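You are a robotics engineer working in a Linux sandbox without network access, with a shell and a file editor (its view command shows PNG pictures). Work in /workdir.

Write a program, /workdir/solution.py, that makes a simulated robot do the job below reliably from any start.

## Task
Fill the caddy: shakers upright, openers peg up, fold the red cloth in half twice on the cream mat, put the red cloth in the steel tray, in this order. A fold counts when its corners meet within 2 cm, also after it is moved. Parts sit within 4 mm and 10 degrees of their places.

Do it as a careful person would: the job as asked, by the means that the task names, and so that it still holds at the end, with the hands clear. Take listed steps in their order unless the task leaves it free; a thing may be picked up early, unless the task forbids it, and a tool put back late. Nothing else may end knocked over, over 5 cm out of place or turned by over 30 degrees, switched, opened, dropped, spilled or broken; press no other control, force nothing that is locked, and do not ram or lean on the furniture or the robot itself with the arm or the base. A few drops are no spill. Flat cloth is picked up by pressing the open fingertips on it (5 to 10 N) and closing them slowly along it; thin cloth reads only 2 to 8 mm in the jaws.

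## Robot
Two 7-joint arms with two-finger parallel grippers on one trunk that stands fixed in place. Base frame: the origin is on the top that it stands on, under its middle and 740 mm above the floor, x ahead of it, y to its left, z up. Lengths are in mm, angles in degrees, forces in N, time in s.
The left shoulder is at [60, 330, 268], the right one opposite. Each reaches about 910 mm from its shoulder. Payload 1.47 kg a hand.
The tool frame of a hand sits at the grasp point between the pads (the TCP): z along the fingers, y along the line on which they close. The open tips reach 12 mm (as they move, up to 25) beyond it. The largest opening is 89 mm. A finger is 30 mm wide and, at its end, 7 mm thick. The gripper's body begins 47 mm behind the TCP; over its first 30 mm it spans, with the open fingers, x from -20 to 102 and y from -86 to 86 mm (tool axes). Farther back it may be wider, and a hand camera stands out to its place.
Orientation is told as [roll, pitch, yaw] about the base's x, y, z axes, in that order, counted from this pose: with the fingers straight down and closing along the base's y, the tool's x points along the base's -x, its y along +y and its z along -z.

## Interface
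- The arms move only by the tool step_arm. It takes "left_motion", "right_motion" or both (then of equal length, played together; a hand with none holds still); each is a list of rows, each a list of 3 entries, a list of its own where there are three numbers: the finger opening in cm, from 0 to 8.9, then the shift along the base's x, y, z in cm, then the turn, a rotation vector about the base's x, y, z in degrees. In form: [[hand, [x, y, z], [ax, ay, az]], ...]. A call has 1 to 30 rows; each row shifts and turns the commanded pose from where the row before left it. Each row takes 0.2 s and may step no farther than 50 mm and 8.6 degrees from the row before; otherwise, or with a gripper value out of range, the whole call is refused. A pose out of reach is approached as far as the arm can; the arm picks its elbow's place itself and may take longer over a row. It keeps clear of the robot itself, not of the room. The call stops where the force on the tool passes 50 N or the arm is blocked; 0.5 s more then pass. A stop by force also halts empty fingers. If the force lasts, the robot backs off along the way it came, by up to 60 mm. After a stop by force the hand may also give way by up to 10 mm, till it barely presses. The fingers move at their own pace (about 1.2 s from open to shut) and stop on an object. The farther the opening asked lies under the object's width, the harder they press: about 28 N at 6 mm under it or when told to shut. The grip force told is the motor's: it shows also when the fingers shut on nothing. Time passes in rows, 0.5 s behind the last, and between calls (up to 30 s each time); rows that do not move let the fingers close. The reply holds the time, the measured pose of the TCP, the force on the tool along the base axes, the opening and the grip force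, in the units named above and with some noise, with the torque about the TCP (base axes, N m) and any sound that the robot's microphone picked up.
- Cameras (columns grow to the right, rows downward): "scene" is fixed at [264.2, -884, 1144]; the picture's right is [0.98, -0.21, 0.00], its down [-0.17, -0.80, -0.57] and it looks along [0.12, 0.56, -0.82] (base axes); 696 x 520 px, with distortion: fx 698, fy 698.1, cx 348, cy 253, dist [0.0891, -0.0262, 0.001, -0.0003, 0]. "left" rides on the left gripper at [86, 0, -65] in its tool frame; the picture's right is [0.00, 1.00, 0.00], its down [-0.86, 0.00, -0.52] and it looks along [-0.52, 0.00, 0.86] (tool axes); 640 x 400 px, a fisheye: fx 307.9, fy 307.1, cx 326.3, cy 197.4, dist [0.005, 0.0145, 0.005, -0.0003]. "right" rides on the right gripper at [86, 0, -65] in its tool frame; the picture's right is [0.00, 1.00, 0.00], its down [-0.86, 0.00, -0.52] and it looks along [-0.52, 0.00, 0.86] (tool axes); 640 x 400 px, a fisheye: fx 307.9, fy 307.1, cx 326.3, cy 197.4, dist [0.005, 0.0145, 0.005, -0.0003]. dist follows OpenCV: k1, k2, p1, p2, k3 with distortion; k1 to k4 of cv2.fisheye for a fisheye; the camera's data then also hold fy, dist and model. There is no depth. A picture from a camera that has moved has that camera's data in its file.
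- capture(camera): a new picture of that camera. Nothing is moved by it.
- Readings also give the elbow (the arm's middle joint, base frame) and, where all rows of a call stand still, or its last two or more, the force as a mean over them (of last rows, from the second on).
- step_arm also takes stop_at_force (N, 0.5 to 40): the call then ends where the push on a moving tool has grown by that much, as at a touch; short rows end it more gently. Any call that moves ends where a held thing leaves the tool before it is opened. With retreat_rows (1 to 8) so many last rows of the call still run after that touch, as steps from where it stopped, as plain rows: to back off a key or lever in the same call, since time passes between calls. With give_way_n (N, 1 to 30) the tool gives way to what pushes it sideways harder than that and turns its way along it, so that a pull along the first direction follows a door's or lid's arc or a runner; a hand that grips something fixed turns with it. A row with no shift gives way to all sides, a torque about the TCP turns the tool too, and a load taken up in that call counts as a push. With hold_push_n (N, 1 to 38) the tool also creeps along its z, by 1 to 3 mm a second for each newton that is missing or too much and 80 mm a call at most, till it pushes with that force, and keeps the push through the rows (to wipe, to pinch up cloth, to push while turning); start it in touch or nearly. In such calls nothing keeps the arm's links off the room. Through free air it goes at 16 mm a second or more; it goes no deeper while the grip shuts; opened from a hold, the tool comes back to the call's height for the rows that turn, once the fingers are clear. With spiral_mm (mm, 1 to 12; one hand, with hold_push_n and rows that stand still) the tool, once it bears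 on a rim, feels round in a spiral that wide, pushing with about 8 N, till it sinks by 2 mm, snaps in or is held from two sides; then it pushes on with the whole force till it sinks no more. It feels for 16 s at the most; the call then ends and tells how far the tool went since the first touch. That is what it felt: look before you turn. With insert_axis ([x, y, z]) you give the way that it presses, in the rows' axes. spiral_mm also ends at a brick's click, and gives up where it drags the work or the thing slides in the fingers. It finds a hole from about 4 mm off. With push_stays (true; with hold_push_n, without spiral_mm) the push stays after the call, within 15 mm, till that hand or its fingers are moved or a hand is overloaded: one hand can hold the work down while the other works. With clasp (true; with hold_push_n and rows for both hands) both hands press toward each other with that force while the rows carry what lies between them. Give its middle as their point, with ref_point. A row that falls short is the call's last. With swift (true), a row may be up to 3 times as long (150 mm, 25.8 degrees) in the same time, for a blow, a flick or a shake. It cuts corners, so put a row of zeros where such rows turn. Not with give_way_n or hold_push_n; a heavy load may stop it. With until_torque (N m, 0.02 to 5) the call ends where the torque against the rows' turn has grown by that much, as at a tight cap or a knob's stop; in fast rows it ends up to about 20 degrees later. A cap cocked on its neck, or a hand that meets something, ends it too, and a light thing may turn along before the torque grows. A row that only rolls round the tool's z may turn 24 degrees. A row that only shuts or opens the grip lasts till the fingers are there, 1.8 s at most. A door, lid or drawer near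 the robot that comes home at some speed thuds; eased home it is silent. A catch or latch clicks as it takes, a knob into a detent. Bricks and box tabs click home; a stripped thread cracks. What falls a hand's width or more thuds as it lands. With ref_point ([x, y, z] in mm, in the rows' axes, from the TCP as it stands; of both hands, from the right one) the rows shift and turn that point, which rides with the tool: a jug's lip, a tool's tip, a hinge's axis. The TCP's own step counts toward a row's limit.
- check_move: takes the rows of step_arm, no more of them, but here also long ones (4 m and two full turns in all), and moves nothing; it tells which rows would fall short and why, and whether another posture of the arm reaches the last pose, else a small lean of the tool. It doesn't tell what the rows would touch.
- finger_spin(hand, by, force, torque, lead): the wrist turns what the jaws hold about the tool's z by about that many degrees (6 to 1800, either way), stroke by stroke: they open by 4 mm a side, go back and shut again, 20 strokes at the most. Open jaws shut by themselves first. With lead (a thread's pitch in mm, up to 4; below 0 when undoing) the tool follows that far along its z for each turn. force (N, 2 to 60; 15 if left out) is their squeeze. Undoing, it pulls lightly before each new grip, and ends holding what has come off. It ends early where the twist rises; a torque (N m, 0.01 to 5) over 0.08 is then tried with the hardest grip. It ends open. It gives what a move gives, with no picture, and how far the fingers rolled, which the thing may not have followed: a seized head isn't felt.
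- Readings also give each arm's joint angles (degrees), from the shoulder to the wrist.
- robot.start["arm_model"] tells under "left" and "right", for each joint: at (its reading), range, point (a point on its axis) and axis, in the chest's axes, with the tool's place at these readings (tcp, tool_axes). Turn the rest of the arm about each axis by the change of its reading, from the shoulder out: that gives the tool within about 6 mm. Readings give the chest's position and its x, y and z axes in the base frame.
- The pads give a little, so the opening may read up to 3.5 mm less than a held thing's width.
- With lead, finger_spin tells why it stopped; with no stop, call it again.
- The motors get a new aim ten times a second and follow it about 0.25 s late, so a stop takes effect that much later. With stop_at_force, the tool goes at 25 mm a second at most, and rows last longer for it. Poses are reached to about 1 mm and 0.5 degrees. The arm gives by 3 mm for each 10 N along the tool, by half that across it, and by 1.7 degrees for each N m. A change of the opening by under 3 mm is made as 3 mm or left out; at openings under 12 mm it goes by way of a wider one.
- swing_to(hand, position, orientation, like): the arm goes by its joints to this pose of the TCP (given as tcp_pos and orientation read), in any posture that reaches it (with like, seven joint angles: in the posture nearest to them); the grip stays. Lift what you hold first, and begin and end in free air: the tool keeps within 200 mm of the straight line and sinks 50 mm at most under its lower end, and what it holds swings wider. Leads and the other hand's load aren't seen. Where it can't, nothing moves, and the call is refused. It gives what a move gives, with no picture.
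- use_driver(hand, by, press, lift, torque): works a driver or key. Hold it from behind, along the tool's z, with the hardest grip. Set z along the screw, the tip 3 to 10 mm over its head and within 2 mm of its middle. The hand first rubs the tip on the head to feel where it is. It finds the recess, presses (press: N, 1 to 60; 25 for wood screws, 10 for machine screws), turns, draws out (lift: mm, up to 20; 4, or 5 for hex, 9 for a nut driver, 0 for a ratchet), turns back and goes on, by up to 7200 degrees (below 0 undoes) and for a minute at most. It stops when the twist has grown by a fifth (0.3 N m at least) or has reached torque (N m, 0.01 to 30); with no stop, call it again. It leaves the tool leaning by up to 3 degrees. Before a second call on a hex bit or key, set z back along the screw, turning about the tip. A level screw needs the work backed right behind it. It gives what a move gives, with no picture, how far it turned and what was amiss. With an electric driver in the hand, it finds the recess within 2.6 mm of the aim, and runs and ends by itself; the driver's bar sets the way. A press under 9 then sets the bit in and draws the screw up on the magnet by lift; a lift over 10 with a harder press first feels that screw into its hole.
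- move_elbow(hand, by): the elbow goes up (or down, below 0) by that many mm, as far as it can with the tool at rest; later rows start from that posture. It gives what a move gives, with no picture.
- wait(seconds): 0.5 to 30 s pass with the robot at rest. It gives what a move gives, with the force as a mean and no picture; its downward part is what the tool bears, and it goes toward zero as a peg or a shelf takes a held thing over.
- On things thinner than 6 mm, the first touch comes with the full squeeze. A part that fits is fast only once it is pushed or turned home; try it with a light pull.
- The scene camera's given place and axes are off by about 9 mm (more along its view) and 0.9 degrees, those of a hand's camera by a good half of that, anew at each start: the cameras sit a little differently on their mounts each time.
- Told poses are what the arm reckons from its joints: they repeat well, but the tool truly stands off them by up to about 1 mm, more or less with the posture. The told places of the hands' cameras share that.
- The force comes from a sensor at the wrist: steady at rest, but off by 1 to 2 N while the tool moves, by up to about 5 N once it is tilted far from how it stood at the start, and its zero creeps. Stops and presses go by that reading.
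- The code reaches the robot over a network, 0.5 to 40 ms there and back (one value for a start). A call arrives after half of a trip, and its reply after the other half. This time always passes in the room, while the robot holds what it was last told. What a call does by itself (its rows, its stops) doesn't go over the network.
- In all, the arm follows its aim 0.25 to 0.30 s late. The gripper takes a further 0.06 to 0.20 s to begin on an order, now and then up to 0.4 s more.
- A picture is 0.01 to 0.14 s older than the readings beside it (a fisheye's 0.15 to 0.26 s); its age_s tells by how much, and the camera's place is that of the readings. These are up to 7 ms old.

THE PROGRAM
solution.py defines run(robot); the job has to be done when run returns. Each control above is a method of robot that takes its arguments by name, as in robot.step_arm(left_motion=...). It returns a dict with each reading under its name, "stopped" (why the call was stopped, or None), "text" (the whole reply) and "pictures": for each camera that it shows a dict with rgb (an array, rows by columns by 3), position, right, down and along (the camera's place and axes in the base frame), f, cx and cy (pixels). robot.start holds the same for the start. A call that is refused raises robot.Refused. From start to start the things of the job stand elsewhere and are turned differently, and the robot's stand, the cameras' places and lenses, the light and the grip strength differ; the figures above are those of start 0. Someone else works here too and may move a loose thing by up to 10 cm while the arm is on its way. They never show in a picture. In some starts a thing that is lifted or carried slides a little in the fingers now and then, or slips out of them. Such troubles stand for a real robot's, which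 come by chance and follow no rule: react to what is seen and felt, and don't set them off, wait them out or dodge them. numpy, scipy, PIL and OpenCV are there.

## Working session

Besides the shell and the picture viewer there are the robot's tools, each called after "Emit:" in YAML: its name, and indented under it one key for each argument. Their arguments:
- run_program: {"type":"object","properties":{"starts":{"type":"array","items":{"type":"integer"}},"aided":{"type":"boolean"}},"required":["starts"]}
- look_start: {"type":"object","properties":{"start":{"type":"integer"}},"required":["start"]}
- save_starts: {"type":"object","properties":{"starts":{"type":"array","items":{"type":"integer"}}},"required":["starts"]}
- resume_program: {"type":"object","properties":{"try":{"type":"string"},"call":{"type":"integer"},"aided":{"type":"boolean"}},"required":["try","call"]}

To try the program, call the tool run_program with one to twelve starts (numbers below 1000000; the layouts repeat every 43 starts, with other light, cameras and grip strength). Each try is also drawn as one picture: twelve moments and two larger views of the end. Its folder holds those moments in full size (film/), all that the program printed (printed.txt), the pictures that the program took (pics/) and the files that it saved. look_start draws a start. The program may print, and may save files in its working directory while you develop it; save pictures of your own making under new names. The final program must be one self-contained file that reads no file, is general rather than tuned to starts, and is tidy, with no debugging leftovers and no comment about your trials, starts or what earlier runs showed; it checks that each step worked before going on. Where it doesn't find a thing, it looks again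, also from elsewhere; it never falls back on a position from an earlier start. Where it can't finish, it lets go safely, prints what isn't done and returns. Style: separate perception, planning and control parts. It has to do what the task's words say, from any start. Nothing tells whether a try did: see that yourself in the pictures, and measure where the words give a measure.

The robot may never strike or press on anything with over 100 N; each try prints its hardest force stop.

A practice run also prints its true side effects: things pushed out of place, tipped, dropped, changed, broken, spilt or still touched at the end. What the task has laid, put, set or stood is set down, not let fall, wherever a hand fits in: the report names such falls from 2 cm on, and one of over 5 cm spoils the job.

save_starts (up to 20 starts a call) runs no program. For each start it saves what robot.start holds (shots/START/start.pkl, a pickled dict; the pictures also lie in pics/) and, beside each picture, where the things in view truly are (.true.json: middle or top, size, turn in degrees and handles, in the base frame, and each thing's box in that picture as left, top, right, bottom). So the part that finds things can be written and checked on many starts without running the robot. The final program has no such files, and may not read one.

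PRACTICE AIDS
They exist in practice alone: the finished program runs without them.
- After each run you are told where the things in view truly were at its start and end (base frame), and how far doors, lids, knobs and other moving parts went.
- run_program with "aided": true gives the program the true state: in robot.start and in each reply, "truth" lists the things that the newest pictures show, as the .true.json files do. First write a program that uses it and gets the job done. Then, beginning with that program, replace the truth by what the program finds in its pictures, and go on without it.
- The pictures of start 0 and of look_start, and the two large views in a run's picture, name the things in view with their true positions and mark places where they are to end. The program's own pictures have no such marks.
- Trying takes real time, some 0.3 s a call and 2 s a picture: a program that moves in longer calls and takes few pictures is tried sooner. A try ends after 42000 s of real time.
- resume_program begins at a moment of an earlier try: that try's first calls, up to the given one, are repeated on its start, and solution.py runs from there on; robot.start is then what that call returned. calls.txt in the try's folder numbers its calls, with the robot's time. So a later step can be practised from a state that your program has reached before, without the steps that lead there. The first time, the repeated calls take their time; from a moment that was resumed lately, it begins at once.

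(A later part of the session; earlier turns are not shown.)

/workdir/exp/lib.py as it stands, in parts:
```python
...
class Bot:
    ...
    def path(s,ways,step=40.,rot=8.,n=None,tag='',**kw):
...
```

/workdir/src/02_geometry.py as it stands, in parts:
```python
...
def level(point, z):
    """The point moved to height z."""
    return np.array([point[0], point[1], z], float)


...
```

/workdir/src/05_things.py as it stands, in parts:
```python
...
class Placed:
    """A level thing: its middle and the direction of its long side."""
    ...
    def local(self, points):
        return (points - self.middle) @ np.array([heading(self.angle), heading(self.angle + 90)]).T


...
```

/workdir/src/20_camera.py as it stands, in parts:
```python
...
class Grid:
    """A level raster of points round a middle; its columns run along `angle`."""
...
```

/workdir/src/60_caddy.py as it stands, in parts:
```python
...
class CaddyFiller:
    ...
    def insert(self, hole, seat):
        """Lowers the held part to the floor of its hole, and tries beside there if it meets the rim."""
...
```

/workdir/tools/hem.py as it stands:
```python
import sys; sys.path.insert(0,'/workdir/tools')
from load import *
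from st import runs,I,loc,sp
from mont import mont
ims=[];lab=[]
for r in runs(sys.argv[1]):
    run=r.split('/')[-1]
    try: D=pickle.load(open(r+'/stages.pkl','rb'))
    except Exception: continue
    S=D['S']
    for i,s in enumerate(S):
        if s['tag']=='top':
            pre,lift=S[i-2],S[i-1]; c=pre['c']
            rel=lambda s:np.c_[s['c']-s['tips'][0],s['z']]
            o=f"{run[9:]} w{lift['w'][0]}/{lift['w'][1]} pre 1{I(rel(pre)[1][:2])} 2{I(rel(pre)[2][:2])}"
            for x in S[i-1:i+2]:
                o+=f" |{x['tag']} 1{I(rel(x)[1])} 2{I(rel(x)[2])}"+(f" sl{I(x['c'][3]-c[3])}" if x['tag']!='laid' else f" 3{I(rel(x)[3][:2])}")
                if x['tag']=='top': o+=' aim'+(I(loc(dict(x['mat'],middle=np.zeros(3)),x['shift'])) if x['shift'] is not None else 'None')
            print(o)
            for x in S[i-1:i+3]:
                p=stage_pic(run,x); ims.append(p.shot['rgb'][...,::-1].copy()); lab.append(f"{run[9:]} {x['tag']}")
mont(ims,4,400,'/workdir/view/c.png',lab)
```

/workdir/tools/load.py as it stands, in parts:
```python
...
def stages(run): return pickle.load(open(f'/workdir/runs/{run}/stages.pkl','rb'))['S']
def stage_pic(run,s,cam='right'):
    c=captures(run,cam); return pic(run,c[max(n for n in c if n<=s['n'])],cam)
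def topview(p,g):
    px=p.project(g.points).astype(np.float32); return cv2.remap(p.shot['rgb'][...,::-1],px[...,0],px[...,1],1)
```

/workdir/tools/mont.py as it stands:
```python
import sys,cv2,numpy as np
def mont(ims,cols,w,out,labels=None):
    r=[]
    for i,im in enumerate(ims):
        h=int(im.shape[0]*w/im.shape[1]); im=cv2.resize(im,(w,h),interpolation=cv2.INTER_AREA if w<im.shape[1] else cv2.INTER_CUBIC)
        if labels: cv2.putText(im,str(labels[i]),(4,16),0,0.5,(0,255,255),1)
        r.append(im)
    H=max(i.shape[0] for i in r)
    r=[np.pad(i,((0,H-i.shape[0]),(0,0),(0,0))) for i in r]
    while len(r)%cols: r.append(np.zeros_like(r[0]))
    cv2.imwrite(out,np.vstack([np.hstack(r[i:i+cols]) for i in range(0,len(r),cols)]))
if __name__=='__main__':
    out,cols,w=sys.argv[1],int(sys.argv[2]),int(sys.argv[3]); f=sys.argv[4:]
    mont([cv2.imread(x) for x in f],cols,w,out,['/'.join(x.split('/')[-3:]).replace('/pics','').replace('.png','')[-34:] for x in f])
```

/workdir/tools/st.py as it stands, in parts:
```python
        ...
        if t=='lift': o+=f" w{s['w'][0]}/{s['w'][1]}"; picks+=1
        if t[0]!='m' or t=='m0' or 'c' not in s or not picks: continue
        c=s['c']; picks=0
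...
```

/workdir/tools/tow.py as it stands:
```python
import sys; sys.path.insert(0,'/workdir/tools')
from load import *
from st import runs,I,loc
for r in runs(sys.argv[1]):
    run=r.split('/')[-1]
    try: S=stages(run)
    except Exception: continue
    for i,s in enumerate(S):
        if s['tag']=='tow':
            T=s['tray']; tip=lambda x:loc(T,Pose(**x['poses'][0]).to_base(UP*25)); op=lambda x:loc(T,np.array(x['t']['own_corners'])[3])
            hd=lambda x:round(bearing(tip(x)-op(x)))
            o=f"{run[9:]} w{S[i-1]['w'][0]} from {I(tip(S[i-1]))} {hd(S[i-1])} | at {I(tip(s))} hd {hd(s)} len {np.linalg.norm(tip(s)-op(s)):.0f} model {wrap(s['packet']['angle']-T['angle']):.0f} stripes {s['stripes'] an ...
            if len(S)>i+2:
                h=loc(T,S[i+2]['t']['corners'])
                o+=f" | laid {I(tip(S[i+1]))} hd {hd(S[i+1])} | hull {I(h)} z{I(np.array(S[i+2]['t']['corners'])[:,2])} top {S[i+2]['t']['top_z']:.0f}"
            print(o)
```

Emit:
run_program:
  starts: [0,2,5,14,22,1,3,4,9,13,12,23]
  aided: true

```text
start 0: the program ran to its end; ended at 207 s after 109 calls; force stops 0; side effects: none; picture: runs/024_start0/film.png
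truly, at the start (base frame, mm): stall caddy middle [351.0, -336.0, 16.0], turned 4.0 degrees; salt shaker middle [154.0, -274.0, 37.0], turned -149.0 degrees; peg opener middle [370.0, -247.0, 9.0], turned -87.0 degrees; mint shaker middle [161.0, -161.0, 37.0], turned 70.0 degrees; peg opener middle [403.0, -177.0, 9.0], turned -82.0 degrees; spice shaker middle [289.0, -251.0, 37.0], turned -92.0 degrees; red cloth middle [421.0, 21.0, 5.0], its own corners [[228.0, 172.0, 5.0], [223.0, -110.0, 6.0], [605.0, -123.0, 5.0], [611.0, 159.0, 5.0]], 100% lying open; cream mat top [429.0, 30.0, 4.0], turned -90.0 degrees; tray top [640.0, -266.0, 4.0], turned -3.0 degrees; steel tray middle [640.0, -266.0, 10.0], turned -3.0 degrees
truly, at the end (base frame, mm): stall caddy middle [351.0, -336.0, 16.0], turned 4.0 degrees; salt shaker middle [154.0, -274.0, 37.0], turned -149.0 degrees; peg opener middle [370.0, -247.0, 9.0], turned -87.0 degrees; mint shaker middle [161.0, -161.0, 37.0], turned 70.0 degrees; peg opener middle [403.0, -177.0, 9.0], turned -82.0 degrees; spice shaker middle [289.0, -251.0, 37.0], turned -92.0 degrees; red cloth middle [479.0, 118.0, 14.0], its own corners [[369.0, 204.0, 5.0], [385.0, 200.0, 15.0], [404.0, 97.0, 7.0], [473.0, 157.0, 7.0]], 27% lying open; cream mat top [429.0, 30.0, 4.0], turned -90.0 degrees; tray top [640.0, -266.0, 4.0], turned -3.0 degrees; steel tray middle [640.0, -266.0, 10.0], turned -3.0 degrees
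! Trying again, because the cloth has moved.
! Trying again, because the cloth has moved.
! Trying again, because the cloth has moved.
! Trying again, because the cloth has moved.
!! <run_path>.Failure: the cloth did not get into the tray

start 2: the program ran to its end; ended at 189 s after 94 calls; force stops 0; side effects: none; picture: runs/024_start2/film.png
truly, at the start (base frame, mm): stall caddy middle [295.0, -385.0, 16.0], turned -4.0 degrees; salt shaker middle [130.0, -99.0, 37.0], turned -132.0 degrees; peg opener middle [217.0, -232.0, 9.0], turned -117.0 degrees; mint shaker middle [334.0, -289.0, 37.0], turned -165.0 degrees; peg opener middle [366.0, -221.0, 9.0], turned -91.0 degrees; spice shaker middle [399.0, -289.0, 37.0], turned -68.0 degrees; red cloth middle [445.0, -18.0, 5.0], its own corners [[251.0, 132.0, 5.0], [248.0, -150.0, 6.0], [630.0, -161.0, 5.0], [634.0, 121.0, 5.0]], 100% lying open; cream mat top [429.0, -20.0, 4.0], turned -90.0 degrees; tray top [645.0, -325.0, 4.0], turned 1.0 degrees; steel tray middle [645.0, -325.0, 10.0], turned 1.0 degrees
truly, at the end (base frame, mm): stall caddy middle [295.0, -385.0, 16.0], turned -4.0 degrees; salt shaker middle [130.0, -99.0, 37.0], turned -132.0 degrees; peg opener middle [217.0, -232.0, 9.0], turned -117.0 degrees; mint shaker middle [334.0, -289.0, 37.0], turned -165.0 degrees; peg opener middle [366.0, -221.0, 9.0], turned -91.0 degrees; spice shaker middle [399.0, -289.0, 37.0], turned -68.0 degrees; red cloth middle [661.0, -329.0, 8.0], its own corners [[561.0, -265.0, 7.0], [562.0, -269.0, 13.0], [573.0, -278.0, 21.0], [570.0, -266.0, 5.0]], 27% lying open; cream mat top [429.0, -20.0, 4.0], turned -90.0 degrees; tray top [645.0, -325.0, 4.0], turned 1.0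 degrees; steel tray middle [645.0, -325.0, 10.0], turned 1.0 degrees
Done 188.6

start 5: the program ran to its end; ended at 162 s after 78 calls; force stops 0; side effects: none; picture: runs/024_start5/film.png
truly, at the start (base frame, mm): stall caddy middle [278.0, -395.0, 16.0], turned 0.0 degrees; salt shaker middle [130.0, -250.0, 37.0], turned 118.0 degrees; peg opener middle [213.0, -218.0, 9.0], turned -86.0 degrees; mint shaker middle [313.0, -308.0, 37.0], turned -99.0 degrees; peg opener middle [383.0, -227.0, 9.0], turned -86.0 degrees; spice shaker middle [376.0, -291.0, 37.0], turned -57.0 degrees; red cloth middle [387.0, -27.0, 5.0], its own corners [[194.0, 124.0, 5.0], [189.0, -159.0, 6.0], [572.0, -171.0, 5.0], [577.0, 111.0, 5.0]], 100% lying open; cream mat top [379.0, -20.0, 4.0], turned -90.0 degrees; tray top [586.0, -312.0, 4.0], turned 1.0 degrees; steel tray middle [586.0, -312.0, 10.0], turned 1.0 degrees
truly, at the end (base frame, mm): stall caddy middle [278.0, -395.0, 16.0], turned 0.0 degrees; salt shaker middle [130.0, -250.0, 37.0], turned 118.0 degrees; peg opener middle [213.0, -218.0, 9.0], turned -86.0 degrees; mint shaker middle [313.0, -308.0, 37.0], turned -99.0 degrees; peg opener middle [383.0, -227.0, 9.0], turned -86.0 degrees; spice shaker middle [376.0, -291.0, 37.0], turned -57.0 degrees; red cloth middle [438.0, 57.0, 14.0], its own corners [[311.0, 147.0, 5.0], [333.0, 141.0, 20.0], [489.0, -48.0, 5.0], [434.0, 127.0, 5.0]], 34% lying open; cream mat top [379.0, -20.0, 4.0], turned -90.0 degrees; tray top [586.0, -312.0, 4.0], turned 1.0 degrees; steel tray middle [586.0, -312.0, 10.0], turned 1.0 degrees
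!! <run_path>.Failure: the cloth did not fold again: it lies askew

start 14: the program ran to its end; ended at 198 s after 96 calls; force stops 0; side effects: none; picture: runs/024_start14/film.png
truly, at the start (base frame, mm): stall caddy middle [275.0, -341.0, 16.0], turned -4.0 degrees; salt shaker middle [131.0, -183.0, 37.0], turned 93.0 degrees; peg opener middle [237.0, -190.0, 9.0], turned -88.0 degrees; mint shaker middle [123.0, -12.0, 37.0], turned -44.0 degrees; peg opener middle [357.0, -197.0, 9.0], turned -112.0 degrees; spice shaker middle [231.0, -244.0, 37.0], turned 91.0 degrees; red cloth middle [380.0, 30.0, 5.0], its own corners [[185.0, 179.0, 5.0], [183.0, -104.0, 6.0], [566.0, -113.0, 5.0], [569.0, 170.0, 5.0]], 100% lying open; cream mat top [379.0, 30.0, 4.0], turned -90.0 degrees; tray top [588.0, -276.0, 4.0], turned 0.0 degrees; steel tray middle [588.0, -276.0, 10.0], turned 0.0 degrees
truly, at the end (base frame, mm): stall caddy middle [275.0, -341.0, 16.0], turned -4.0 degrees; peg opener middle [237.0, -190.0, 9.0], turned -88.0 degrees; peg opener middle [355.0, -202.0, 9.0], turned -120.0 degrees; spice shaker middle [231.0, -244.0, 37.0], turned 91.0 degrees; red cloth middle [579.0, -293.0, 8.0], its own corners [[473.0, -232.0, 7.0], [479.0, -234.0, 9.0], [486.0, -250.0, 12.0], [481.0, -243.0, 5.0]], 28% lying open; cream mat top [379.0, 30.0, 4.0], turned -90.0 degrees; tray top [588.0, -276.0, 4.0], turned 0.0 degrees; steel tray middle [588.0, -276.0, 10.0], turned 0.0 degrees
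Done 197.8

start 22: the program ran to its end; ended at 162 s after 80 calls; force stops 0; side effects: none; picture: runs/024_start22/film.png
truly, at the start (base frame, mm): stall caddy middle [293.0, -438.0, 16.0], turned -171.0 degrees; salt shaker middle [312.0, -320.0, 37.0], turned -100.0 degrees; peg opener middle [250.0, -263.0, 9.0], turned -92.0 degrees; mint shaker middle [205.0, -329.0, 37.0], turned 113.0 degrees; peg opener middle [394.0, -271.0, 9.0], turned -86.0 degrees; spice shaker middle [410.0, -333.0, 37.0], turned -110.0 degrees; red cloth middle [424.0, -65.0, 5.0], its own corners [[224.0, 76.0, 5.0], [233.0, -206.0, 6.0], [615.0, -200.0, 5.0], [607.0, 82.0, 5.0]], 100% lying open; cream mat top [429.0, -70.0, 4.0], turned -90.0 degrees; tray top [616.0, -355.0, 4.0], turned 0.0 degrees
truly, at the end (base frame, mm): stall caddy middle [293.0, -438.0, 16.0], turned -171.0 degrees; salt shaker middle [312.0, -320.0, 37.0], turned -100.0 degrees; peg opener middle [250.0, -263.0, 9.0], turned -92.0 degrees; mint shaker middle [205.0, -329.0, 37.0], turned 113.0 degrees; peg opener middle [394.0, -271.0, 9.0], turned -86.0 degrees; spice shaker middle [410.0, -333.0, 37.0], turned -110.0 degrees; red cloth middle [472.0, -59.0, 6.0], its own corners [[379.0, 89.0, 7.0], [375.0, -193.0, 8.0], [379.0, -196.0, 5.0], [390.0, 86.0, 5.0]], 53% lying open; cream mat top [429.0, -70.0, 4.0], turned -90.0 degrees; tray top [616.0, -355.0, 4.0], turned 0.0 degrees; steel tray middle [616.0, -355.0, 10.0], turned 0.0 degrees
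! Trying again, because the hands cannot get at the cloth.
! Trying again, because the hands cannot get at the cloth.
! Trying again, because the hands cannot get at the cloth.
! Trying again, because the hands cannot get at the cloth.
!! <run_path>.Failure: the cloth did not fold again

start 1: the program ran to its end; ended at 174 s after 83 calls; force stops 0; side effects: none; picture: runs/024_start1/film.png
truly, at the start (base frame, mm): stall caddy middle [322.0, -334.0, 16.0], turned -3.0 degrees; salt shaker middle [288.0, -253.0, 37.0], turned -118.0 degrees; peg opener middle [238.0, -163.0, 9.0], turned -92.0 degrees; mint shaker middle [418.0, -244.0, 37.0], turned 16.0 degrees; peg opener middle [349.0, -166.0, 9.0], turned -93.0 degrees; spice shaker middle [129.0, -212.0, 37.0], turned -145.0 degrees; red cloth middle [430.0, 30.0, 5.0], its own corners [[235.0, 179.0, 5.0], [233.0, -104.0, 6.0], [616.0, -113.0, 5.0], [619.0, 170.0, 5.0]], 100% lying open; cream mat top [429.0, 30.0, 4.0], turned -90.0 degrees; tray top [629.0, -257.0, 4.0], turned 0.0 degrees; steel tray middle [629.0, -257.0, 10.0], turned 0.0 degrees
truly, at the end (base frame, mm): stall caddy middle [322.0, -334.0, 16.0], turned -3.0 degrees; salt shaker middle [288.0, -253.0, 37.0], turned -118.0 degrees; peg opener middle [238.0, -163.0, 9.0], turned -92.0 degrees; mint shaker middle [418.0, -244.0, 37.0], turned 16.0 degrees; peg opener middle [349.0, -166.0, 9.0], turned -93.0 degrees; spice shaker middle [129.0, -212.0, 37.0], turned -145.0 degrees; red cloth middle [634.0, -253.0, 9.0], its own corners [[537.0, -192.0, 6.0], [547.0, -192.0, 18.0], [556.0, -197.0, 22.0], [544.0, -202.0, 5.0]], 28% lying open; cream mat top [429.0, 30.0, 4.0], turned -90.0 degrees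; tray top [629.0, -257.0, 4.0], turned 0.0 degrees; steel tray middle [629.0, -257.0, 10.0], turned 0.0 degrees
Done 174.3

start 3: the program ran to its end; ended at 176 s after 67 calls; force stops 0; side effects: none; picture: runs/024_start3/film.png
truly, at the start (base frame, mm): stall caddy middle [332.0, -344.0, 16.0], turned 3.0 degrees; salt shaker middle [126.0, -203.0, 37.0], turned -54.0 degrees; peg opener middle [261.0, -190.0, 9.0], turned -82.0 degrees; mint shaker middle [296.0, -244.0, 37.0], turned -131.0 degrees; peg opener middle [383.0, -172.0, 9.0], turned -97.0 degrees; spice shaker middle [426.0, -235.0, 37.0], turned -107.0 degrees; red cloth middle [430.0, 30.0, 5.0], its own corners [[235.0, 179.0, 5.0], [233.0, -104.0, 6.0], [616.0, -113.0, 5.0], [619.0, 170.0, 5.0]], 100% lying open; cream mat top [429.0, 30.0, 4.0], turned -90.0 degrees; tray top [629.0, -257.0, 4.0], turned 0.0 degrees; steel tray middle [629.0, -257.0, 10.0], turned 0.0 degrees
truly, at the end (base frame, mm): stall caddy middle [332.0, -344.0, 16.0], turned 3.0 degrees; peg opener middle [261.0, -190.0, 9.0], turned -82.0 degrees; mint shaker middle [296.0, -244.0, 37.0], turned -131.0 degrees; peg opener middle [383.0, -172.0, 9.0], turned -97.0 degrees; spice shaker middle [426.0, -235.0, 37.0], turned -107.0 degrees; red cloth middle [399.0, 151.0, 10.0], its own corners [[292.0, 193.0, 6.0], [323.0, 174.0, 34.0], [315.0, 151.0, 14.0], [304.0, 188.0, 5.0]], 24% lying open; cream mat top [429.0, 30.0, 4.0], turned -90.0 degrees; tray top [629.0, -257.0, 4.0], turned 0.0 degrees; steel tray middle [629.0, -257.0, 10.0], turned 0.0 degrees
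!! <run_path>.Failure: the cloth did not fold again: it lies askew

start 4: the program ran to its end; ended at 174 s after 80 calls; force stops 0; side effects: none; picture: runs/024_start4/film.png
truly, at the start (base frame, mm): stall caddy middle [479.0, -384.0, 16.0], turned 43.0 degrees; salt shaker middle [402.0, -335.0, 37.0], turned 124.0 degrees; peg opener middle [371.0, -293.0, 9.0], turned -46.0 degrees; mint shaker middle [524.0, -204.0, 37.0], turned -132.0 degrees; peg opener middle [462.0, -198.0, 9.0], turned -44.0 degrees; spice shaker middle [288.0, -362.0, 37.0], turned -140.0 degrees; red cloth middle [354.0, -28.0, 5.0], its own corners [[110.0, -61.0, 5.0], [309.0, -262.0, 6.0], [586.0, 3.0, 5.0], [388.0, 204.0, 5.0]], 100% lying open; cream mat top [353.0, -29.0, 4.0], turned -45.0 degrees; tray top [697.0, -90.0, 4.0], turned 45.0 degrees; steel tray middle [697.0, -90.0, 10.0], turned 45.0 degrees
truly, at the end (base frame, mm): stall caddy middle [479.0, -384.0, 16.0], turned 43.0 degrees; salt shaker middle [402.0, -335.0, 37.0], turned 124.0 degrees; peg opener middle [371.0, -293.0, 9.0], turned -46.0 degrees; mint shaker middle [524.0, -204.0, 37.0], turned -132.0 degrees; peg opener middle [462.0, -198.0, 9.0], turned -44.0 degrees; spice shaker middle [288.0, -362.0, 37.0], turned -140.0 degrees; red cloth middle [299.0, 46.0, 9.0], its own corners [[187.0, 23.0, 6.0], [181.0, 29.0, 14.0], [196.0, 35.0, 14.0], [196.0, 28.0, 5.0]], 27% lying open; cream mat top [353.0, -29.0, 4.0], turned -45.0 degrees; tray top [697.0, -90.0, 4.0], turned 45.0 degrees; steel tray middle [697.0, -90.0, 10.0], turned 45.0 degrees
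!! <run_path>.Failure: the cloth did not fold again: it lies askew

start 9: the program ran to its end; ended at 198 s after 88 calls; force stops 0; side effects: none; picture: runs/024_start9/film.png
truly, at the start (base frame, mm): stall caddy middle [467.0, -364.0, 16.0], turned 45.0 degrees; salt shaker middle [385.0, -312.0, 37.0], turned -106.0 degrees; peg opener middle [289.0, -312.0, 9.0], turned -55.0 degrees; mint shaker middle [224.0, -370.0, 37.0], turned 53.0 degrees; peg opener middle [401.0, -196.0, 9.0], turned -41.0 degrees; spice shaker middle [481.0, -222.0, 37.0], turned 101.0 degrees; red cloth middle [275.0, -38.0, 5.0], its own corners [[31.0, -64.0, 5.0], [224.0, -270.0, 6.0], [507.0, -13.0, 5.0], [315.0, 193.0, 5.0]], 100% lying open; cream mat top [282.0, -29.0, 4.0], turned -45.0 degrees; tray top [634.0, -94.0, 4.0], turned 44.0 degrees; steel tray middle [634.0, -94.0, 10.0], turned 44.0 degrees
truly, at the end (base frame, mm): stall caddy middle [467.0, -364.0, 16.0], turned 45.0 degrees; salt shaker middle [385.0, -312.0, 37.0], turned -106.0 degrees; peg opener middle [289.0, -312.0, 9.0], turned -55.0 degrees; mint shaker middle [224.0, -370.0, 37.0], turned 53.0 degrees; peg opener middle [401.0, -196.0, 9.0], turned -41.0 degrees; spice shaker middle [481.0, -222.0, 37.0], turned 101.0 degrees; red cloth middle [646.0, -72.0, 9.0], its own corners [[536.0, -87.0, 6.0], [526.0, -79.0, 7.0], [545.0, -86.0, 21.0], [546.0, -91.0, 5.0]], 29% lying open; cream mat top [282.0, -29.0, 4.0], turned -45.0 degrees; tray top [634.0, -94.0, 4.0], turned 44.0 degrees; steel tray middle [634.0, -94.0, 10.0], turned 44.0 degrees
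Done 198.2

start 13: the program ran to its end; ended at 168 s after 74 calls; force stops 0; side effects: none; picture: runs/024_start13/film.png
truly, at the start (base frame, mm): stall caddy middle [468.0, -302.0, 16.0], turned 45.0 degrees; salt shaker middle [402.0, -210.0, 37.0], turned -121.0 degrees; peg opener middle [309.0, -224.0, 9.0], turned -45.0 degrees; mint shaker middle [304.0, -319.0, 37.0], turned 150.0 degrees; peg opener middle [377.0, -152.0, 9.0], turned -54.0 degrees; spice shaker middle [480.0, -178.0, 37.0], turned 49.0 degrees; red cloth middle [297.0, 48.0, 5.0], its own corners [[55.0, 10.0, 5.0], [258.0, -186.0, 6.0], [528.0, 84.0, 5.0], [326.0, 281.0, 5.0]], 100% lying open; cream mat top [282.0, 42.0, 4.0], turned -45.0 degrees; tray top [645.0, -20.0, 4.0], turned 42.0 degrees; steel tray middle [645.0, -20.0, 10.0], turned 42.0 degrees
truly, at the end (base frame, mm): stall caddy middle [468.0, -302.0, 16.0], turned 45.0 degrees; salt shaker middle [402.0, -210.0, 37.0], turned -121.0 degrees; peg opener middle [309.0, -224.0, 9.0], turned -45.0 degrees; mint shaker middle [304.0, -319.0, 37.0], turned 150.0 degrees; peg opener middle [377.0, -152.0, 9.0], turned -54.0 degrees; spice shaker middle [480.0, -178.0, 37.0], turned 49.0 degrees; red cloth middle [277.0, 197.0, 13.0], its own corners [[163.0, 155.0, 6.0], [142.0, 178.0, 2.0], [402.0, 157.0, 5.0], [172.0, 160.0, 5.0]], 33% lying open; cream mat top [282.0, 42.0, 4.0], turned -45.0 degrees; tray top [645.0, -20.0, 4.0], turned 42.0 degrees; steel tray middle [645.0, -20.0, 10.0], turned 42.0 degrees
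!! <run_path>.Failure: the cloth did not fold again: it lies askew

start 12: the program ran to its end; ended at 181 s after 81 calls; force stops 0; side effects: none; picture: runs/024_start12/film.png
truly, at the start (base frame, mm): stall caddy middle [421.0, -384.0, 16.0], turned 37.0 degrees; salt shaker middle [223.0, -331.0, 37.0], turned -115.0 degrees; peg opener middle [307.0, -285.0, 9.0], turned -51.0 degrees; mint shaker middle [310.0, -354.0, 37.0], turned 38.0 degrees; peg opener middle [399.0, -234.0, 9.0], turned -46.0 degrees; spice shaker middle [478.0, -192.0, 37.0], turned -29.0 degrees; red cloth middle [276.0, -45.0, 5.0], its own corners [[33.0, -82.0, 5.0], [235.0, -279.0, 6.0], [507.0, -10.0, 5.0], [306.0, 187.0, 5.0]], 100% lying open; cream mat top [282.0, -29.0, 4.0], turned -45.0 degrees; tray top [627.0, -90.0, 4.0], turned 45.0 degrees; steel tray middle [627.0, -90.0, 10.0], turned 45.0 degrees
truly, at the end (base frame, mm): stall caddy middle [421.0, -384.0, 16.0], turned 37.0 degrees; salt shaker middle [223.0, -331.0, 37.0], turned -115.0 degrees; peg opener middle [307.0, -285.0, 9.0], turned -51.0 degrees; mint shaker middle [310.0, -354.0, 37.0], turned 38.0 degrees; peg opener middle [399.0, -234.0, 9.0], turned -46.0 degrees; spice shaker middle [478.0, -192.0, 37.0], turned -29.0 degrees; red cloth middle [259.0, 95.0, 11.0], its own corners [[157.0, 48.0, 7.0], [150.0, 65.0, 14.0], [164.0, 77.0, 15.0], [166.0, 55.0, 5.0]], 26% lying open; cream mat top [282.0, -29.0, 4.0], turned -45.0 degrees; tray top [627.0, -90.0, 4.0], turned 45.0 degrees; steel tray middle [627.0, -90.0, 10.0], turned 45.0 degrees
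!! <run_path>.Failure: the cloth did not fold again: it lies askew

start 23: the program ran to its end; ended at 176 s after 79 calls; force stops 0; side effects: none; picture: runs/024_start23/film.png
truly, at the start (base frame, mm): stall caddy middle [326.0, -426.0, 16.0], turned -125.0 degrees; salt shaker middle [386.0, -224.0, 37.0], turned -179.0 degrees; peg opener middle [308.0, -266.0, 9.0], turned -45.0 degrees; mint shaker middle [516.0, -197.0, 37.0], turned 107.0 degrees; peg opener middle [392.0, -137.0, 9.0], turned -42.0 degrees; spice shaker middle [440.0, -181.0, 37.0], turned -36.0 degrees; red cloth middle [301.0, 47.0, 5.0], its own corners [[59.0, 8.0, 5.0], [263.0, -188.0, 6.0], [532.0, 84.0, 5.0], [329.0, 280.0, 5.0]], 100% lying open; cream mat top [282.0, 42.0, 4.0], turned -45.0 degrees; tray top [620.0, -51.0, 4.0], turned 45.0 degrees; steel tray middle [620.0, -51.0, 10.0], turned 45.0 degrees
truly, at the end (base frame, mm): stall caddy middle [326.0, -426.0, 16.0], turned -125.0 degrees; salt shaker middle [386.0, -224.0, 37.0], turned -179.0 degrees; peg opener middle [308.0, -266.0, 9.0], turned -45.0 degrees; mint shaker middle [516.0, -197.0, 37.0], turned 107.0 degrees; peg opener middle [392.0, -137.0, 9.0], turned -42.0 degrees; spice shaker middle [440.0, -181.0, 37.0], turned -36.0 degrees; red cloth middle [263.0, 190.0, 9.0], its own corners [[153.0, 161.0, 6.0], [152.0, 187.0, 17.0], [187.0, 149.0, 25.0], [168.0, 161.0, 5.0]], 29% lying open; cream mat top [282.0, 42.0, 4.0], turned -45.0 degrees; tray top [620.0, -51.0, 4.0], turned 45.0 degrees
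!! <run_path>.Failure: the cloth did not fold again: it lies askew
```

```bash
cd /workdir; sed -i "s/if t\[0\]!='m' or t=='m0' or 'c' not in s or not picks: continue/if t[0]!='m' or t=='m0' or 'c' not in s or not (picks or last=='m2a'): continue\n        last=t/" tools/st.py; python3 tools/st.py 024 | sed 's/|1 L/L/'; python3 tools/tow.py 024; python3 tools/hem.py 024
```

```text
0: sk=(0,0) SMOOTH=(28,12,36,4,22) w2.9/2.5 L[-86,46] R[-7,-20] w2.9/2.5 |2 *113/113* 0[-101,48] 1[-87,38] 2[-67,-60] z[5,22,7,6] |2 *114/114* 0[-104,47] 1[-88,43] 2[-69,-60] z[5,15,7,7]
1: sk=(40,1) hem=(33,4,6,21) ir=33 w2.7/2.7 L[-10,3] R[-2,2] w3.1/2.3 |2 *21/29* 0[-7,12] 1[4,7] 2[12,3] z[7,19,27,5] w3.1/25.2 |2 *20/25* 0[-7,10] 1[3,10] 2[12,5] z[6,18,22,5] tray[[-87,-72],[99,-61],[81,103],[-90,65]]
2: sk=(0,0) SMOOTH=(28,0,36,4,22) w2.7/2.7 L[-11,2] R[-4,1] w6.0/2.4 |2 *17/26* 0[-10,4] 1[-10,-3] 2[-2,-11] z[6,22,26,5] |2 *17/24* 0[-10,3] 1[-9,0] 2[-1,-12] z[6,13,22,5] w6.8/24.5 |2 *18/23* 0[-9,1] 1[-8,-3] 2[3,-12] z[7,13,21,5] tray[[-75,-79],[111,-66],[104,69],[-81,61]]
3: sk=(25,0) ir=36 w2.8/2.8 L[-11,3] R[-5,3] w3.2/2.4 |2 *48/49* 0[-12,5] 1[19,-14] 2[11,-37] z[6,34,14,5]
4: sk=(15,0) SMOOTH=(40,12,48,4,22) w2.9/2.9 L[-11,2] R[-4,1] w6.0/2.3 |2 *17/23* 0[-11,4] 1[-6,6] 2[6,2] z[6,20,22,5] |2 *16/18* 0[-10,3] 1[-10,11] 2[5,5] z[6,14,14,5]
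5: sk=(0,0) SMOOTH=(34,16,38,4,22) w2.7/2.7 L[-104,11] R[-19,-15] w2.7/2.4 |2 *264/264* 0[-121,23] 1[-100,14] 2[53,-174] z[5,22,5,5] |2 *264/264* 0[-123,20] 1[-101,14] 2[54,-175] z[5,20,5,5]
9: sk=(25,0) w2.3/2.3 L[-10,7] R[-6,7] w3.2/2.9 |2 *24/26* 0[-10,8] 1[-9,22] 2[4,5] z[6,8,23,5] w3.5/24.9 |2 *23/25* 0[-4,10] 1[-6,23] 2[3,4] z[6,7,21,5] tray[[-71,-62],[117,-62],[111,91],[-66,85]]
12: sk=(15,0) SMOOTH=(30,18,36,2.5,22) w2.8/2.8 L[-11,3] R[-2,2] w4.8/2.4 |2 *30/34* 0[-12,1] 1[-3,14] 2[16,12] z[6,20,21,5] |2 *30/31* 0[-11,1] 1[-4,18] 2[14,17] z[7,14,15,5]
13: sk=(25,0) hem=(34,4,6,14) ir=33 w2.8/2.8 L[-9,5] R[-8,5] w13.2/2.4 |2 *261/261* 0[-10,3] 1[-8,34] 2[160,-166] z[6,2,5,5]
14: sk=(15,1) w3.0/2.7 L[-10,3] R[-3,2] w13.3/2.7 |2 *157/157* 0[-9,12] 1[-3,7] 2[62,-128] z[7,21,15,5] w5.3/24.7 |2 *22/23* 0[-8,11] 1[-2,9] 2[5,-7] z[7,9,12,5] tray[[-90,-103],[94,-69],[75,64],[-115,43]]
22: sk=(25,1) w2.8/2.8 L[-11,3] R[-4,3]
23: sk=(15,1) ir=35 w3.2/2.9 L[-9,5] R[0,4] w3.5/2.4 |2 *52/52* 0[-11,11] 1[7,30] 2[5,-22] z[6,17,25,5]
1 w3.1 from [-108,313] -50 | at [-60,-88] hd -85 len 187 model -81 stripes -87 | laid [71,-45] hd -33 | hull [[-87,-67],[99,-62],[89,86],[-93,67]] z[8,8,12,6] top 29
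2 w6.8 from [-133,337] -49 | at [-59,-88] hd -87 len 179 model -79 stripes -88 | laid [71,-46] hd -37 | hull [[-74,-81],[109,-63],[105,68],[-81,63]] z[8,29,9,7] top 29
9 w3.5 from [-76,350] -29 | at [-59,-87] hd -94 len 175 model -83 stripes -97 | laid [76,-41] hd -37 | hull [[115,-59],[113,88],[-68,87],[-71,-59]] z[22,15,7,6] top 28
14 w5.3 from [-118,340] -43 | at [-60,-87] hd -75 len 181 model -80 stripes -78 | laid [56,-49] hd -27 | hull [[-88,-100],[95,-70],[77,62],[-114,44]] z[18,21,13,7] top 30
0 w2.9/2.5 pre 1[-33,-10] 2[-26,10] |lift 1[-25,1,31] 2[-24,-18,5] sl[1,1] |top 1[-25,0,75] 2[-13,-44,13] sl[1,1] aim[-7,3] |laid 1[-25,1,15] 2[-6,-67,8] 3[67,-13]
1 w3.1/2.3 pre 1[-18,-8] 2[-16,-10] |lift 1[-2,0,44] 2[0,-1,30] sl[8,-3] |top 1[-5,1,90] 2[1,-1,77] sl[10,6] aim[10,14] |laid 1[-2,3,29] 2[1,0,16] 3[-21,19]
2 w6.0/2.4 pre 1[-28,-9] 2[-24,-10] |lift 1[-25,-2,34] 2[-19,-1,27] sl[-4,-2] |top 1[-25,-1,81] 2[-19,-2,75] sl[-3,3] aim[-4,2] |laid 1[-24,-1,19] 2[-19,-3,14] 3[-13,37]
3 w3.2/2.4 pre 1[-25,-9] 2[-20,-12] |lift 1[-10,4,36] 2[-13,6,28] sl[-12,-1] |top 1[-11,1,82] 2[-13,-1,73] sl[-12,2] aim[-13,5] |laid 1[-11,1,22] 2[-14,-1,14] 3[-30,22]
4 w6.0/2.3 pre 1[-23,-9] 2[-19,-10] |lift 1[-19,3,38] 2[-12,2,29] sl[-1,-6] |top 1[-20,1,80] 2[-12,-1,73] sl[-1,-2] aim[-1,-3] |laid 1[-19,0,21] 2[-12,-3,14] 3[-16,28]
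5 w2.7/2.4 pre 1[-30,-10] 2[-11,5] |lift 1[-27,-1,33] 2[-6,-23,5] sl[-1,0] |top 1[-27,1,80] 2[107,-149,5] sl[-3,1] aim[-9,6] |laid 1[-27,1,18] 2[133,-156,5] 3[81,13]
9 w3.2/2.9 pre 1[-23,-9] 2[-18,-16] |lift 1[-7,0,64] 2[-9,3,29] sl[-2,-4] |top 1[-14,8,110] 2[-9,-1,76] sl[-2,-2] aim[-2,0] |laid 1[-9,8,48] 2[-9,-1,15] 3[-21,14]
12 w4.8/2.4 pre 1[-22,-10] 2[-20,-12] |lift 1[-17,2,38] 2[-15,3,31] sl[0,-4] |top 1[-17,1,85] 2[-14,-1,78] sl[1,-4] aim[1,-2] |laid 1[-17,1,23] 2[-14,-1,16] 3[-17,20]
13 w13.2/2.4 pre 1[-26,-8] 2[-18,-13] |lift 1[-15,-1,49] 2[-19,-23,5] sl[-1,4] |top 1[-13,-1,97] 2[87,-142,5] sl[-4,1] aim[-5,-1] |laid 1[-13,-2,35] 2[113,-153,5] 3[-21,21]
14 w13.3/2.7 pre 1[-24,-8] 2[-21,-10] |lift 1[-19,-2,43] 2[-15,-37,5] sl[0,-3] |top 1[-17,-5,90] 2[65,-103,5] sl[-1,-3] aim[-2,3] |laid 1[-15,-7,31] 2[45,-116,15] 3[-15,22]
23 w3.5/2.4 pre 1[-29,-5] 2[-29,-9] |lift 1[-22,5,41] 2[-18,4,28] sl[-6,-4] |top 1[-21,-1,91] 2[-18,-5,78] sl[-4,7] aim[-5,13] |laid 1[-20,-3,29] 2[-18,-6,16] 3[-29,28]
```

View /workdir/view/c.png

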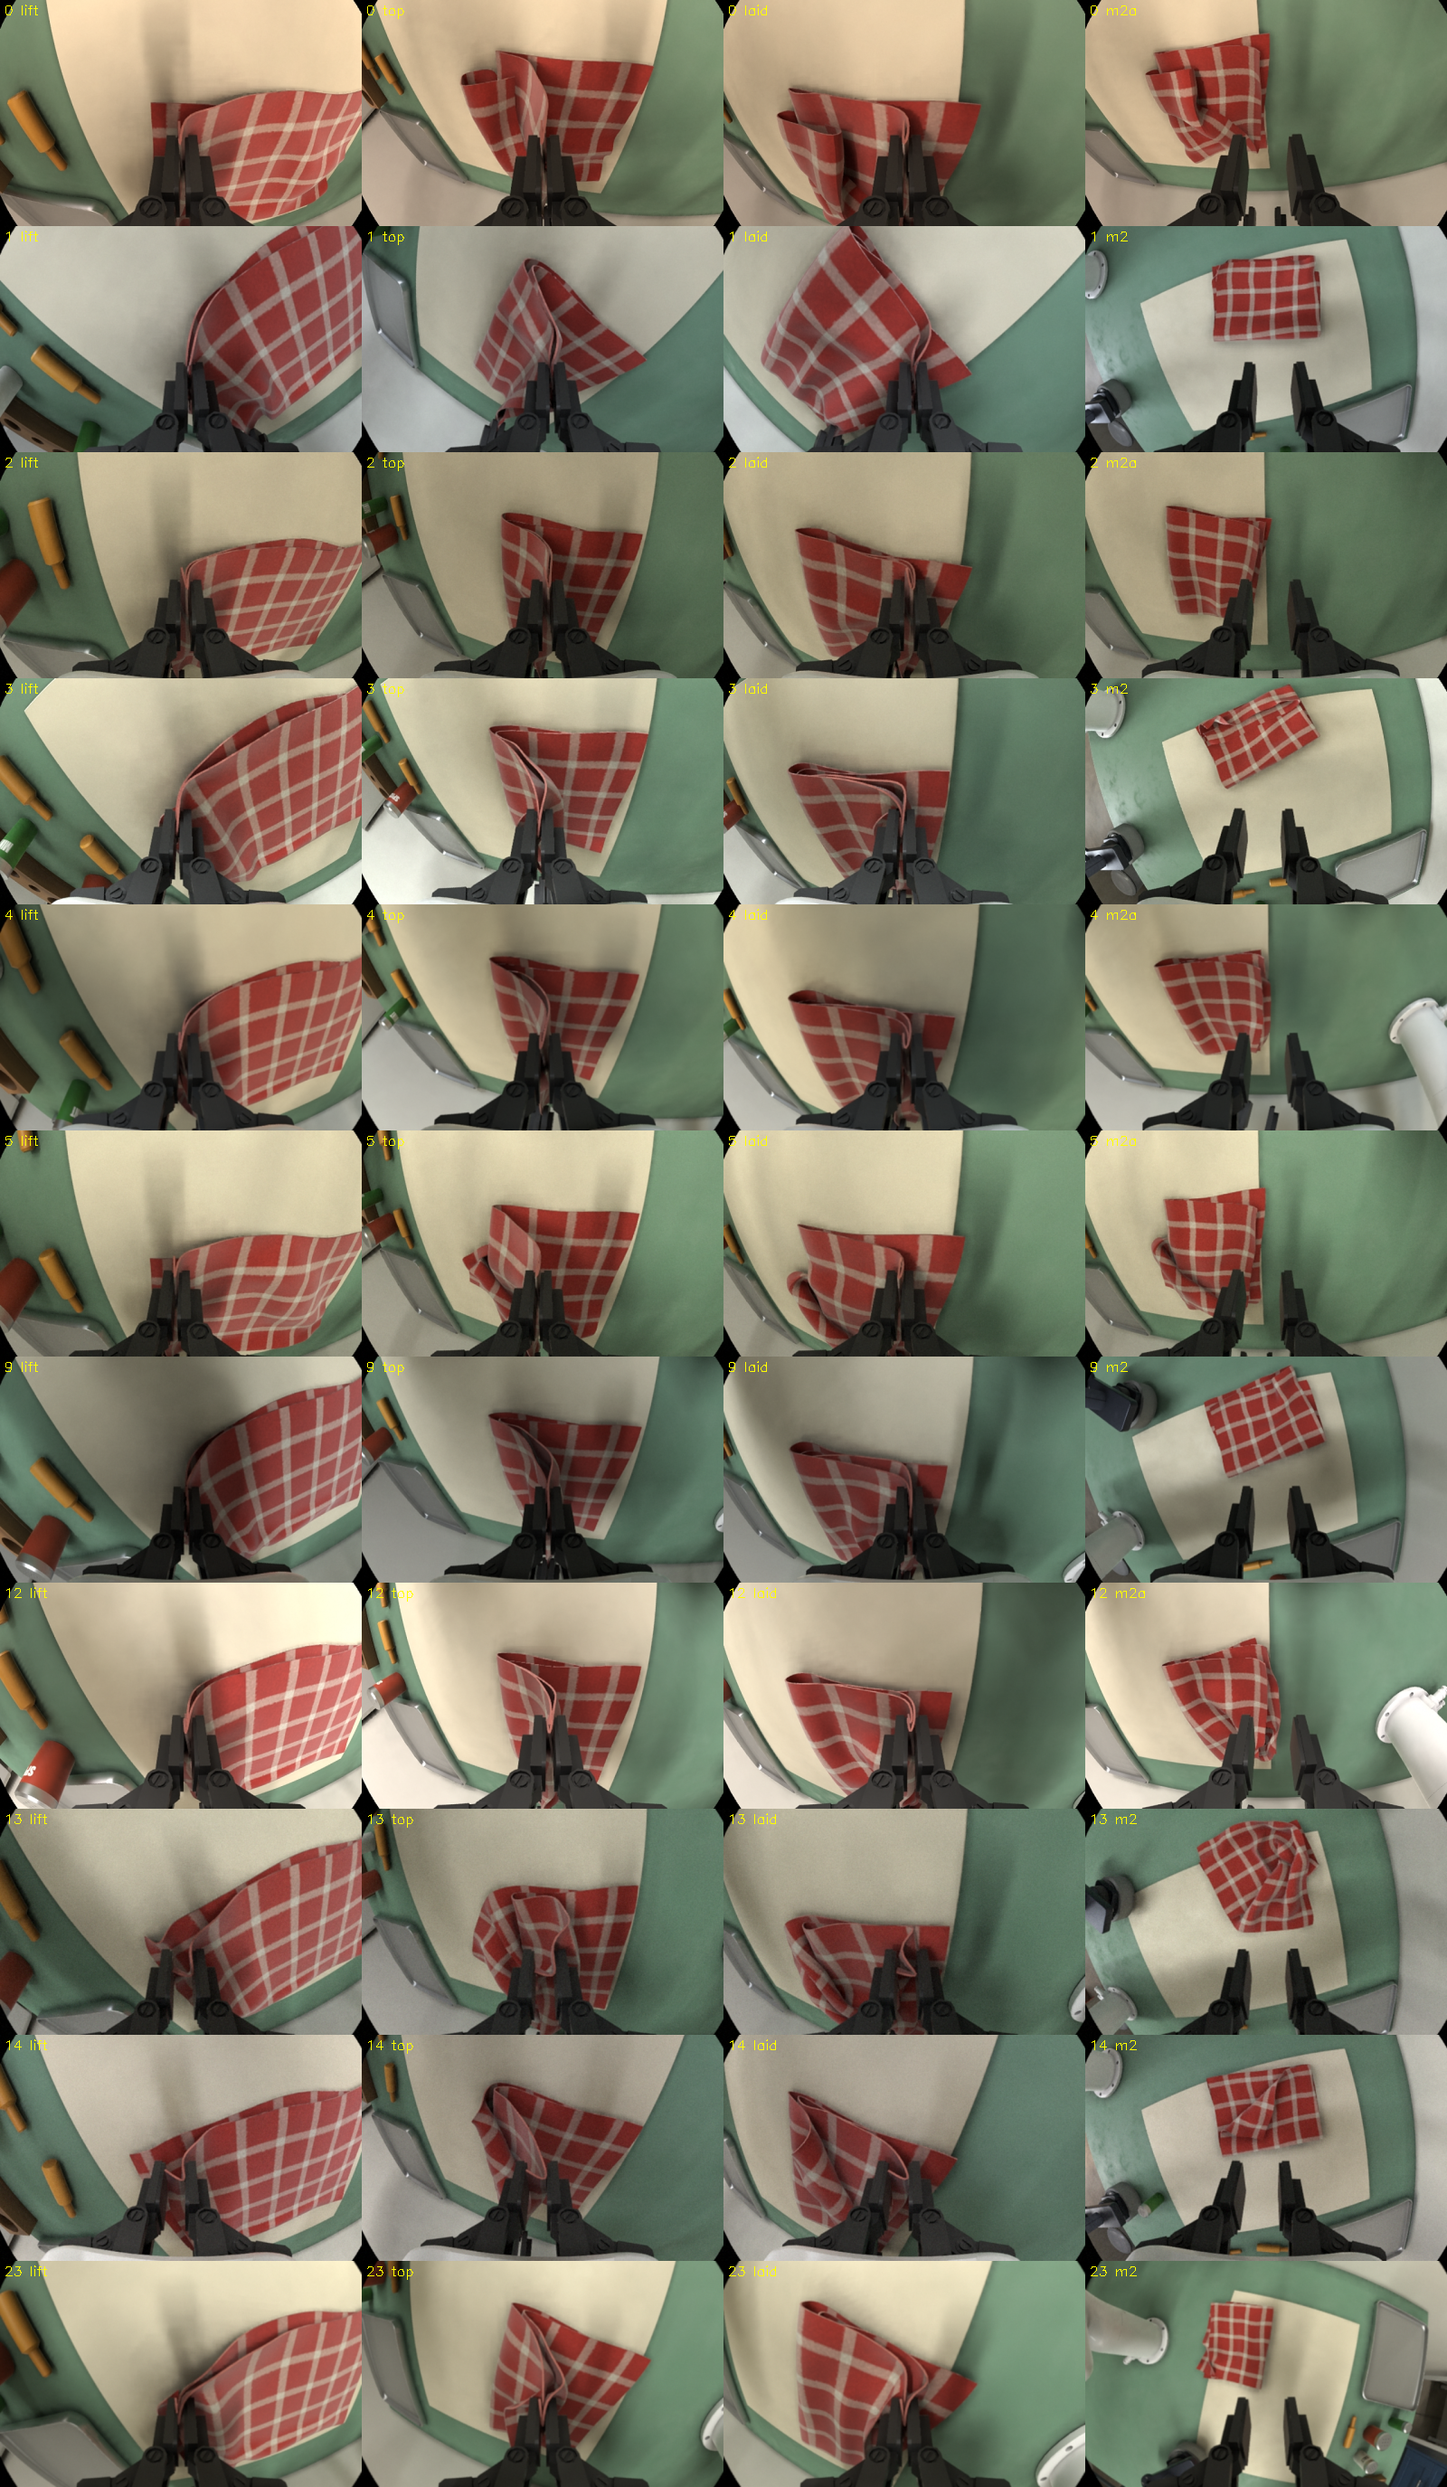

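```bash
cd /workdir; python3 - <<'EOF'
import sys; sys.path.insert(0,'tools')
from load import *
from mont import mont
ims=[];lab=[]
for st in (0,5,2,14,3,9,13,22):
    run=f'024_start{st}'; S=stages(run); s=[x for x in S if x['tag']=='m1'][0]; p=stage_pic(run,s)
    mat=Placed(**s['mat']); c=s['seen_cloth']; print(st,'laid tips',np.round(S[3]['tips']).tolist(),'seen',mat.local(c).round().tolist())
    mid=level((c[0]+c[3])/2,7)
    if st in(0,5): g=Grid(level(c.mean(0),7),(320,320),0.55,mat.angle)
    else: g=Grid(mid,(70,320),0.28,mat.angle)
    v=topview(p,g); 
    if st in (0,5): ims.append(v)
    else:
        v=v if v.shape[0]<v.shape[1] else np.rot90(v).copy(); lab.append(v)
a=np.vstack(ims); b=np.vstack(lab); h=max(a.shape[0],b.shape[0])
pad=lambda x:np.vstack([x,np.zeros((h-x.shape[0],x.shape[1],3),np.uint8)])
cv2.imwrite('view/c.png',np.hstack([pad(a),pad(b)]))
EOF
```

```text
0 laid tips [[118.0, -116.0], [125.0, 124.0]] seen [[-53.0, -120.0], [137.0, -136.0], [148.0, 142.0], [-42.0, 160.0]]
5 laid tips [[118.0, -116.0], [125.0, 123.0]] seen [[-49.0, -123.0], [140.0, -139.0], [142.0, 148.0], [-46.0, 154.0]]
2 laid tips [[119.0, -117.0], [125.0, 124.0]] seen [[-57.0, -128.0], [137.0, -141.0], [143.0, 146.0], [-52.0, 156.0]]
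14 laid tips [[119.0, -116.0], [125.0, 124.0]] seen [[-56.0, -126.0], [136.0, -140.0], [143.0, 148.0], [-52.0, 159.0]]
3 laid tips [[59.0, -117.0], [64.0, 124.0]] seen [[-116.0, -127.0], [76.0, -141.0], [82.0, 147.0], [-111.0, 158.0]]
9 laid tips [[148.0, -116.0], [155.0, 124.0]] seen [[-18.0, -129.0], [167.0, -137.0], [175.0, 146.0], [-19.0, 158.0]]
13 laid tips [[178.0, -113.0], [185.0, 120.0]] seen [[12.0, -123.0], [197.0, -137.0], [205.0, 152.0], [11.0, 163.0]]
22 laid tips [[118.0, -116.0], [124.0, 123.0]] seen [[-55.0, -124.0], [136.0, -137.0], [144.0, 148.0], [-49.0, 158.0]]
```

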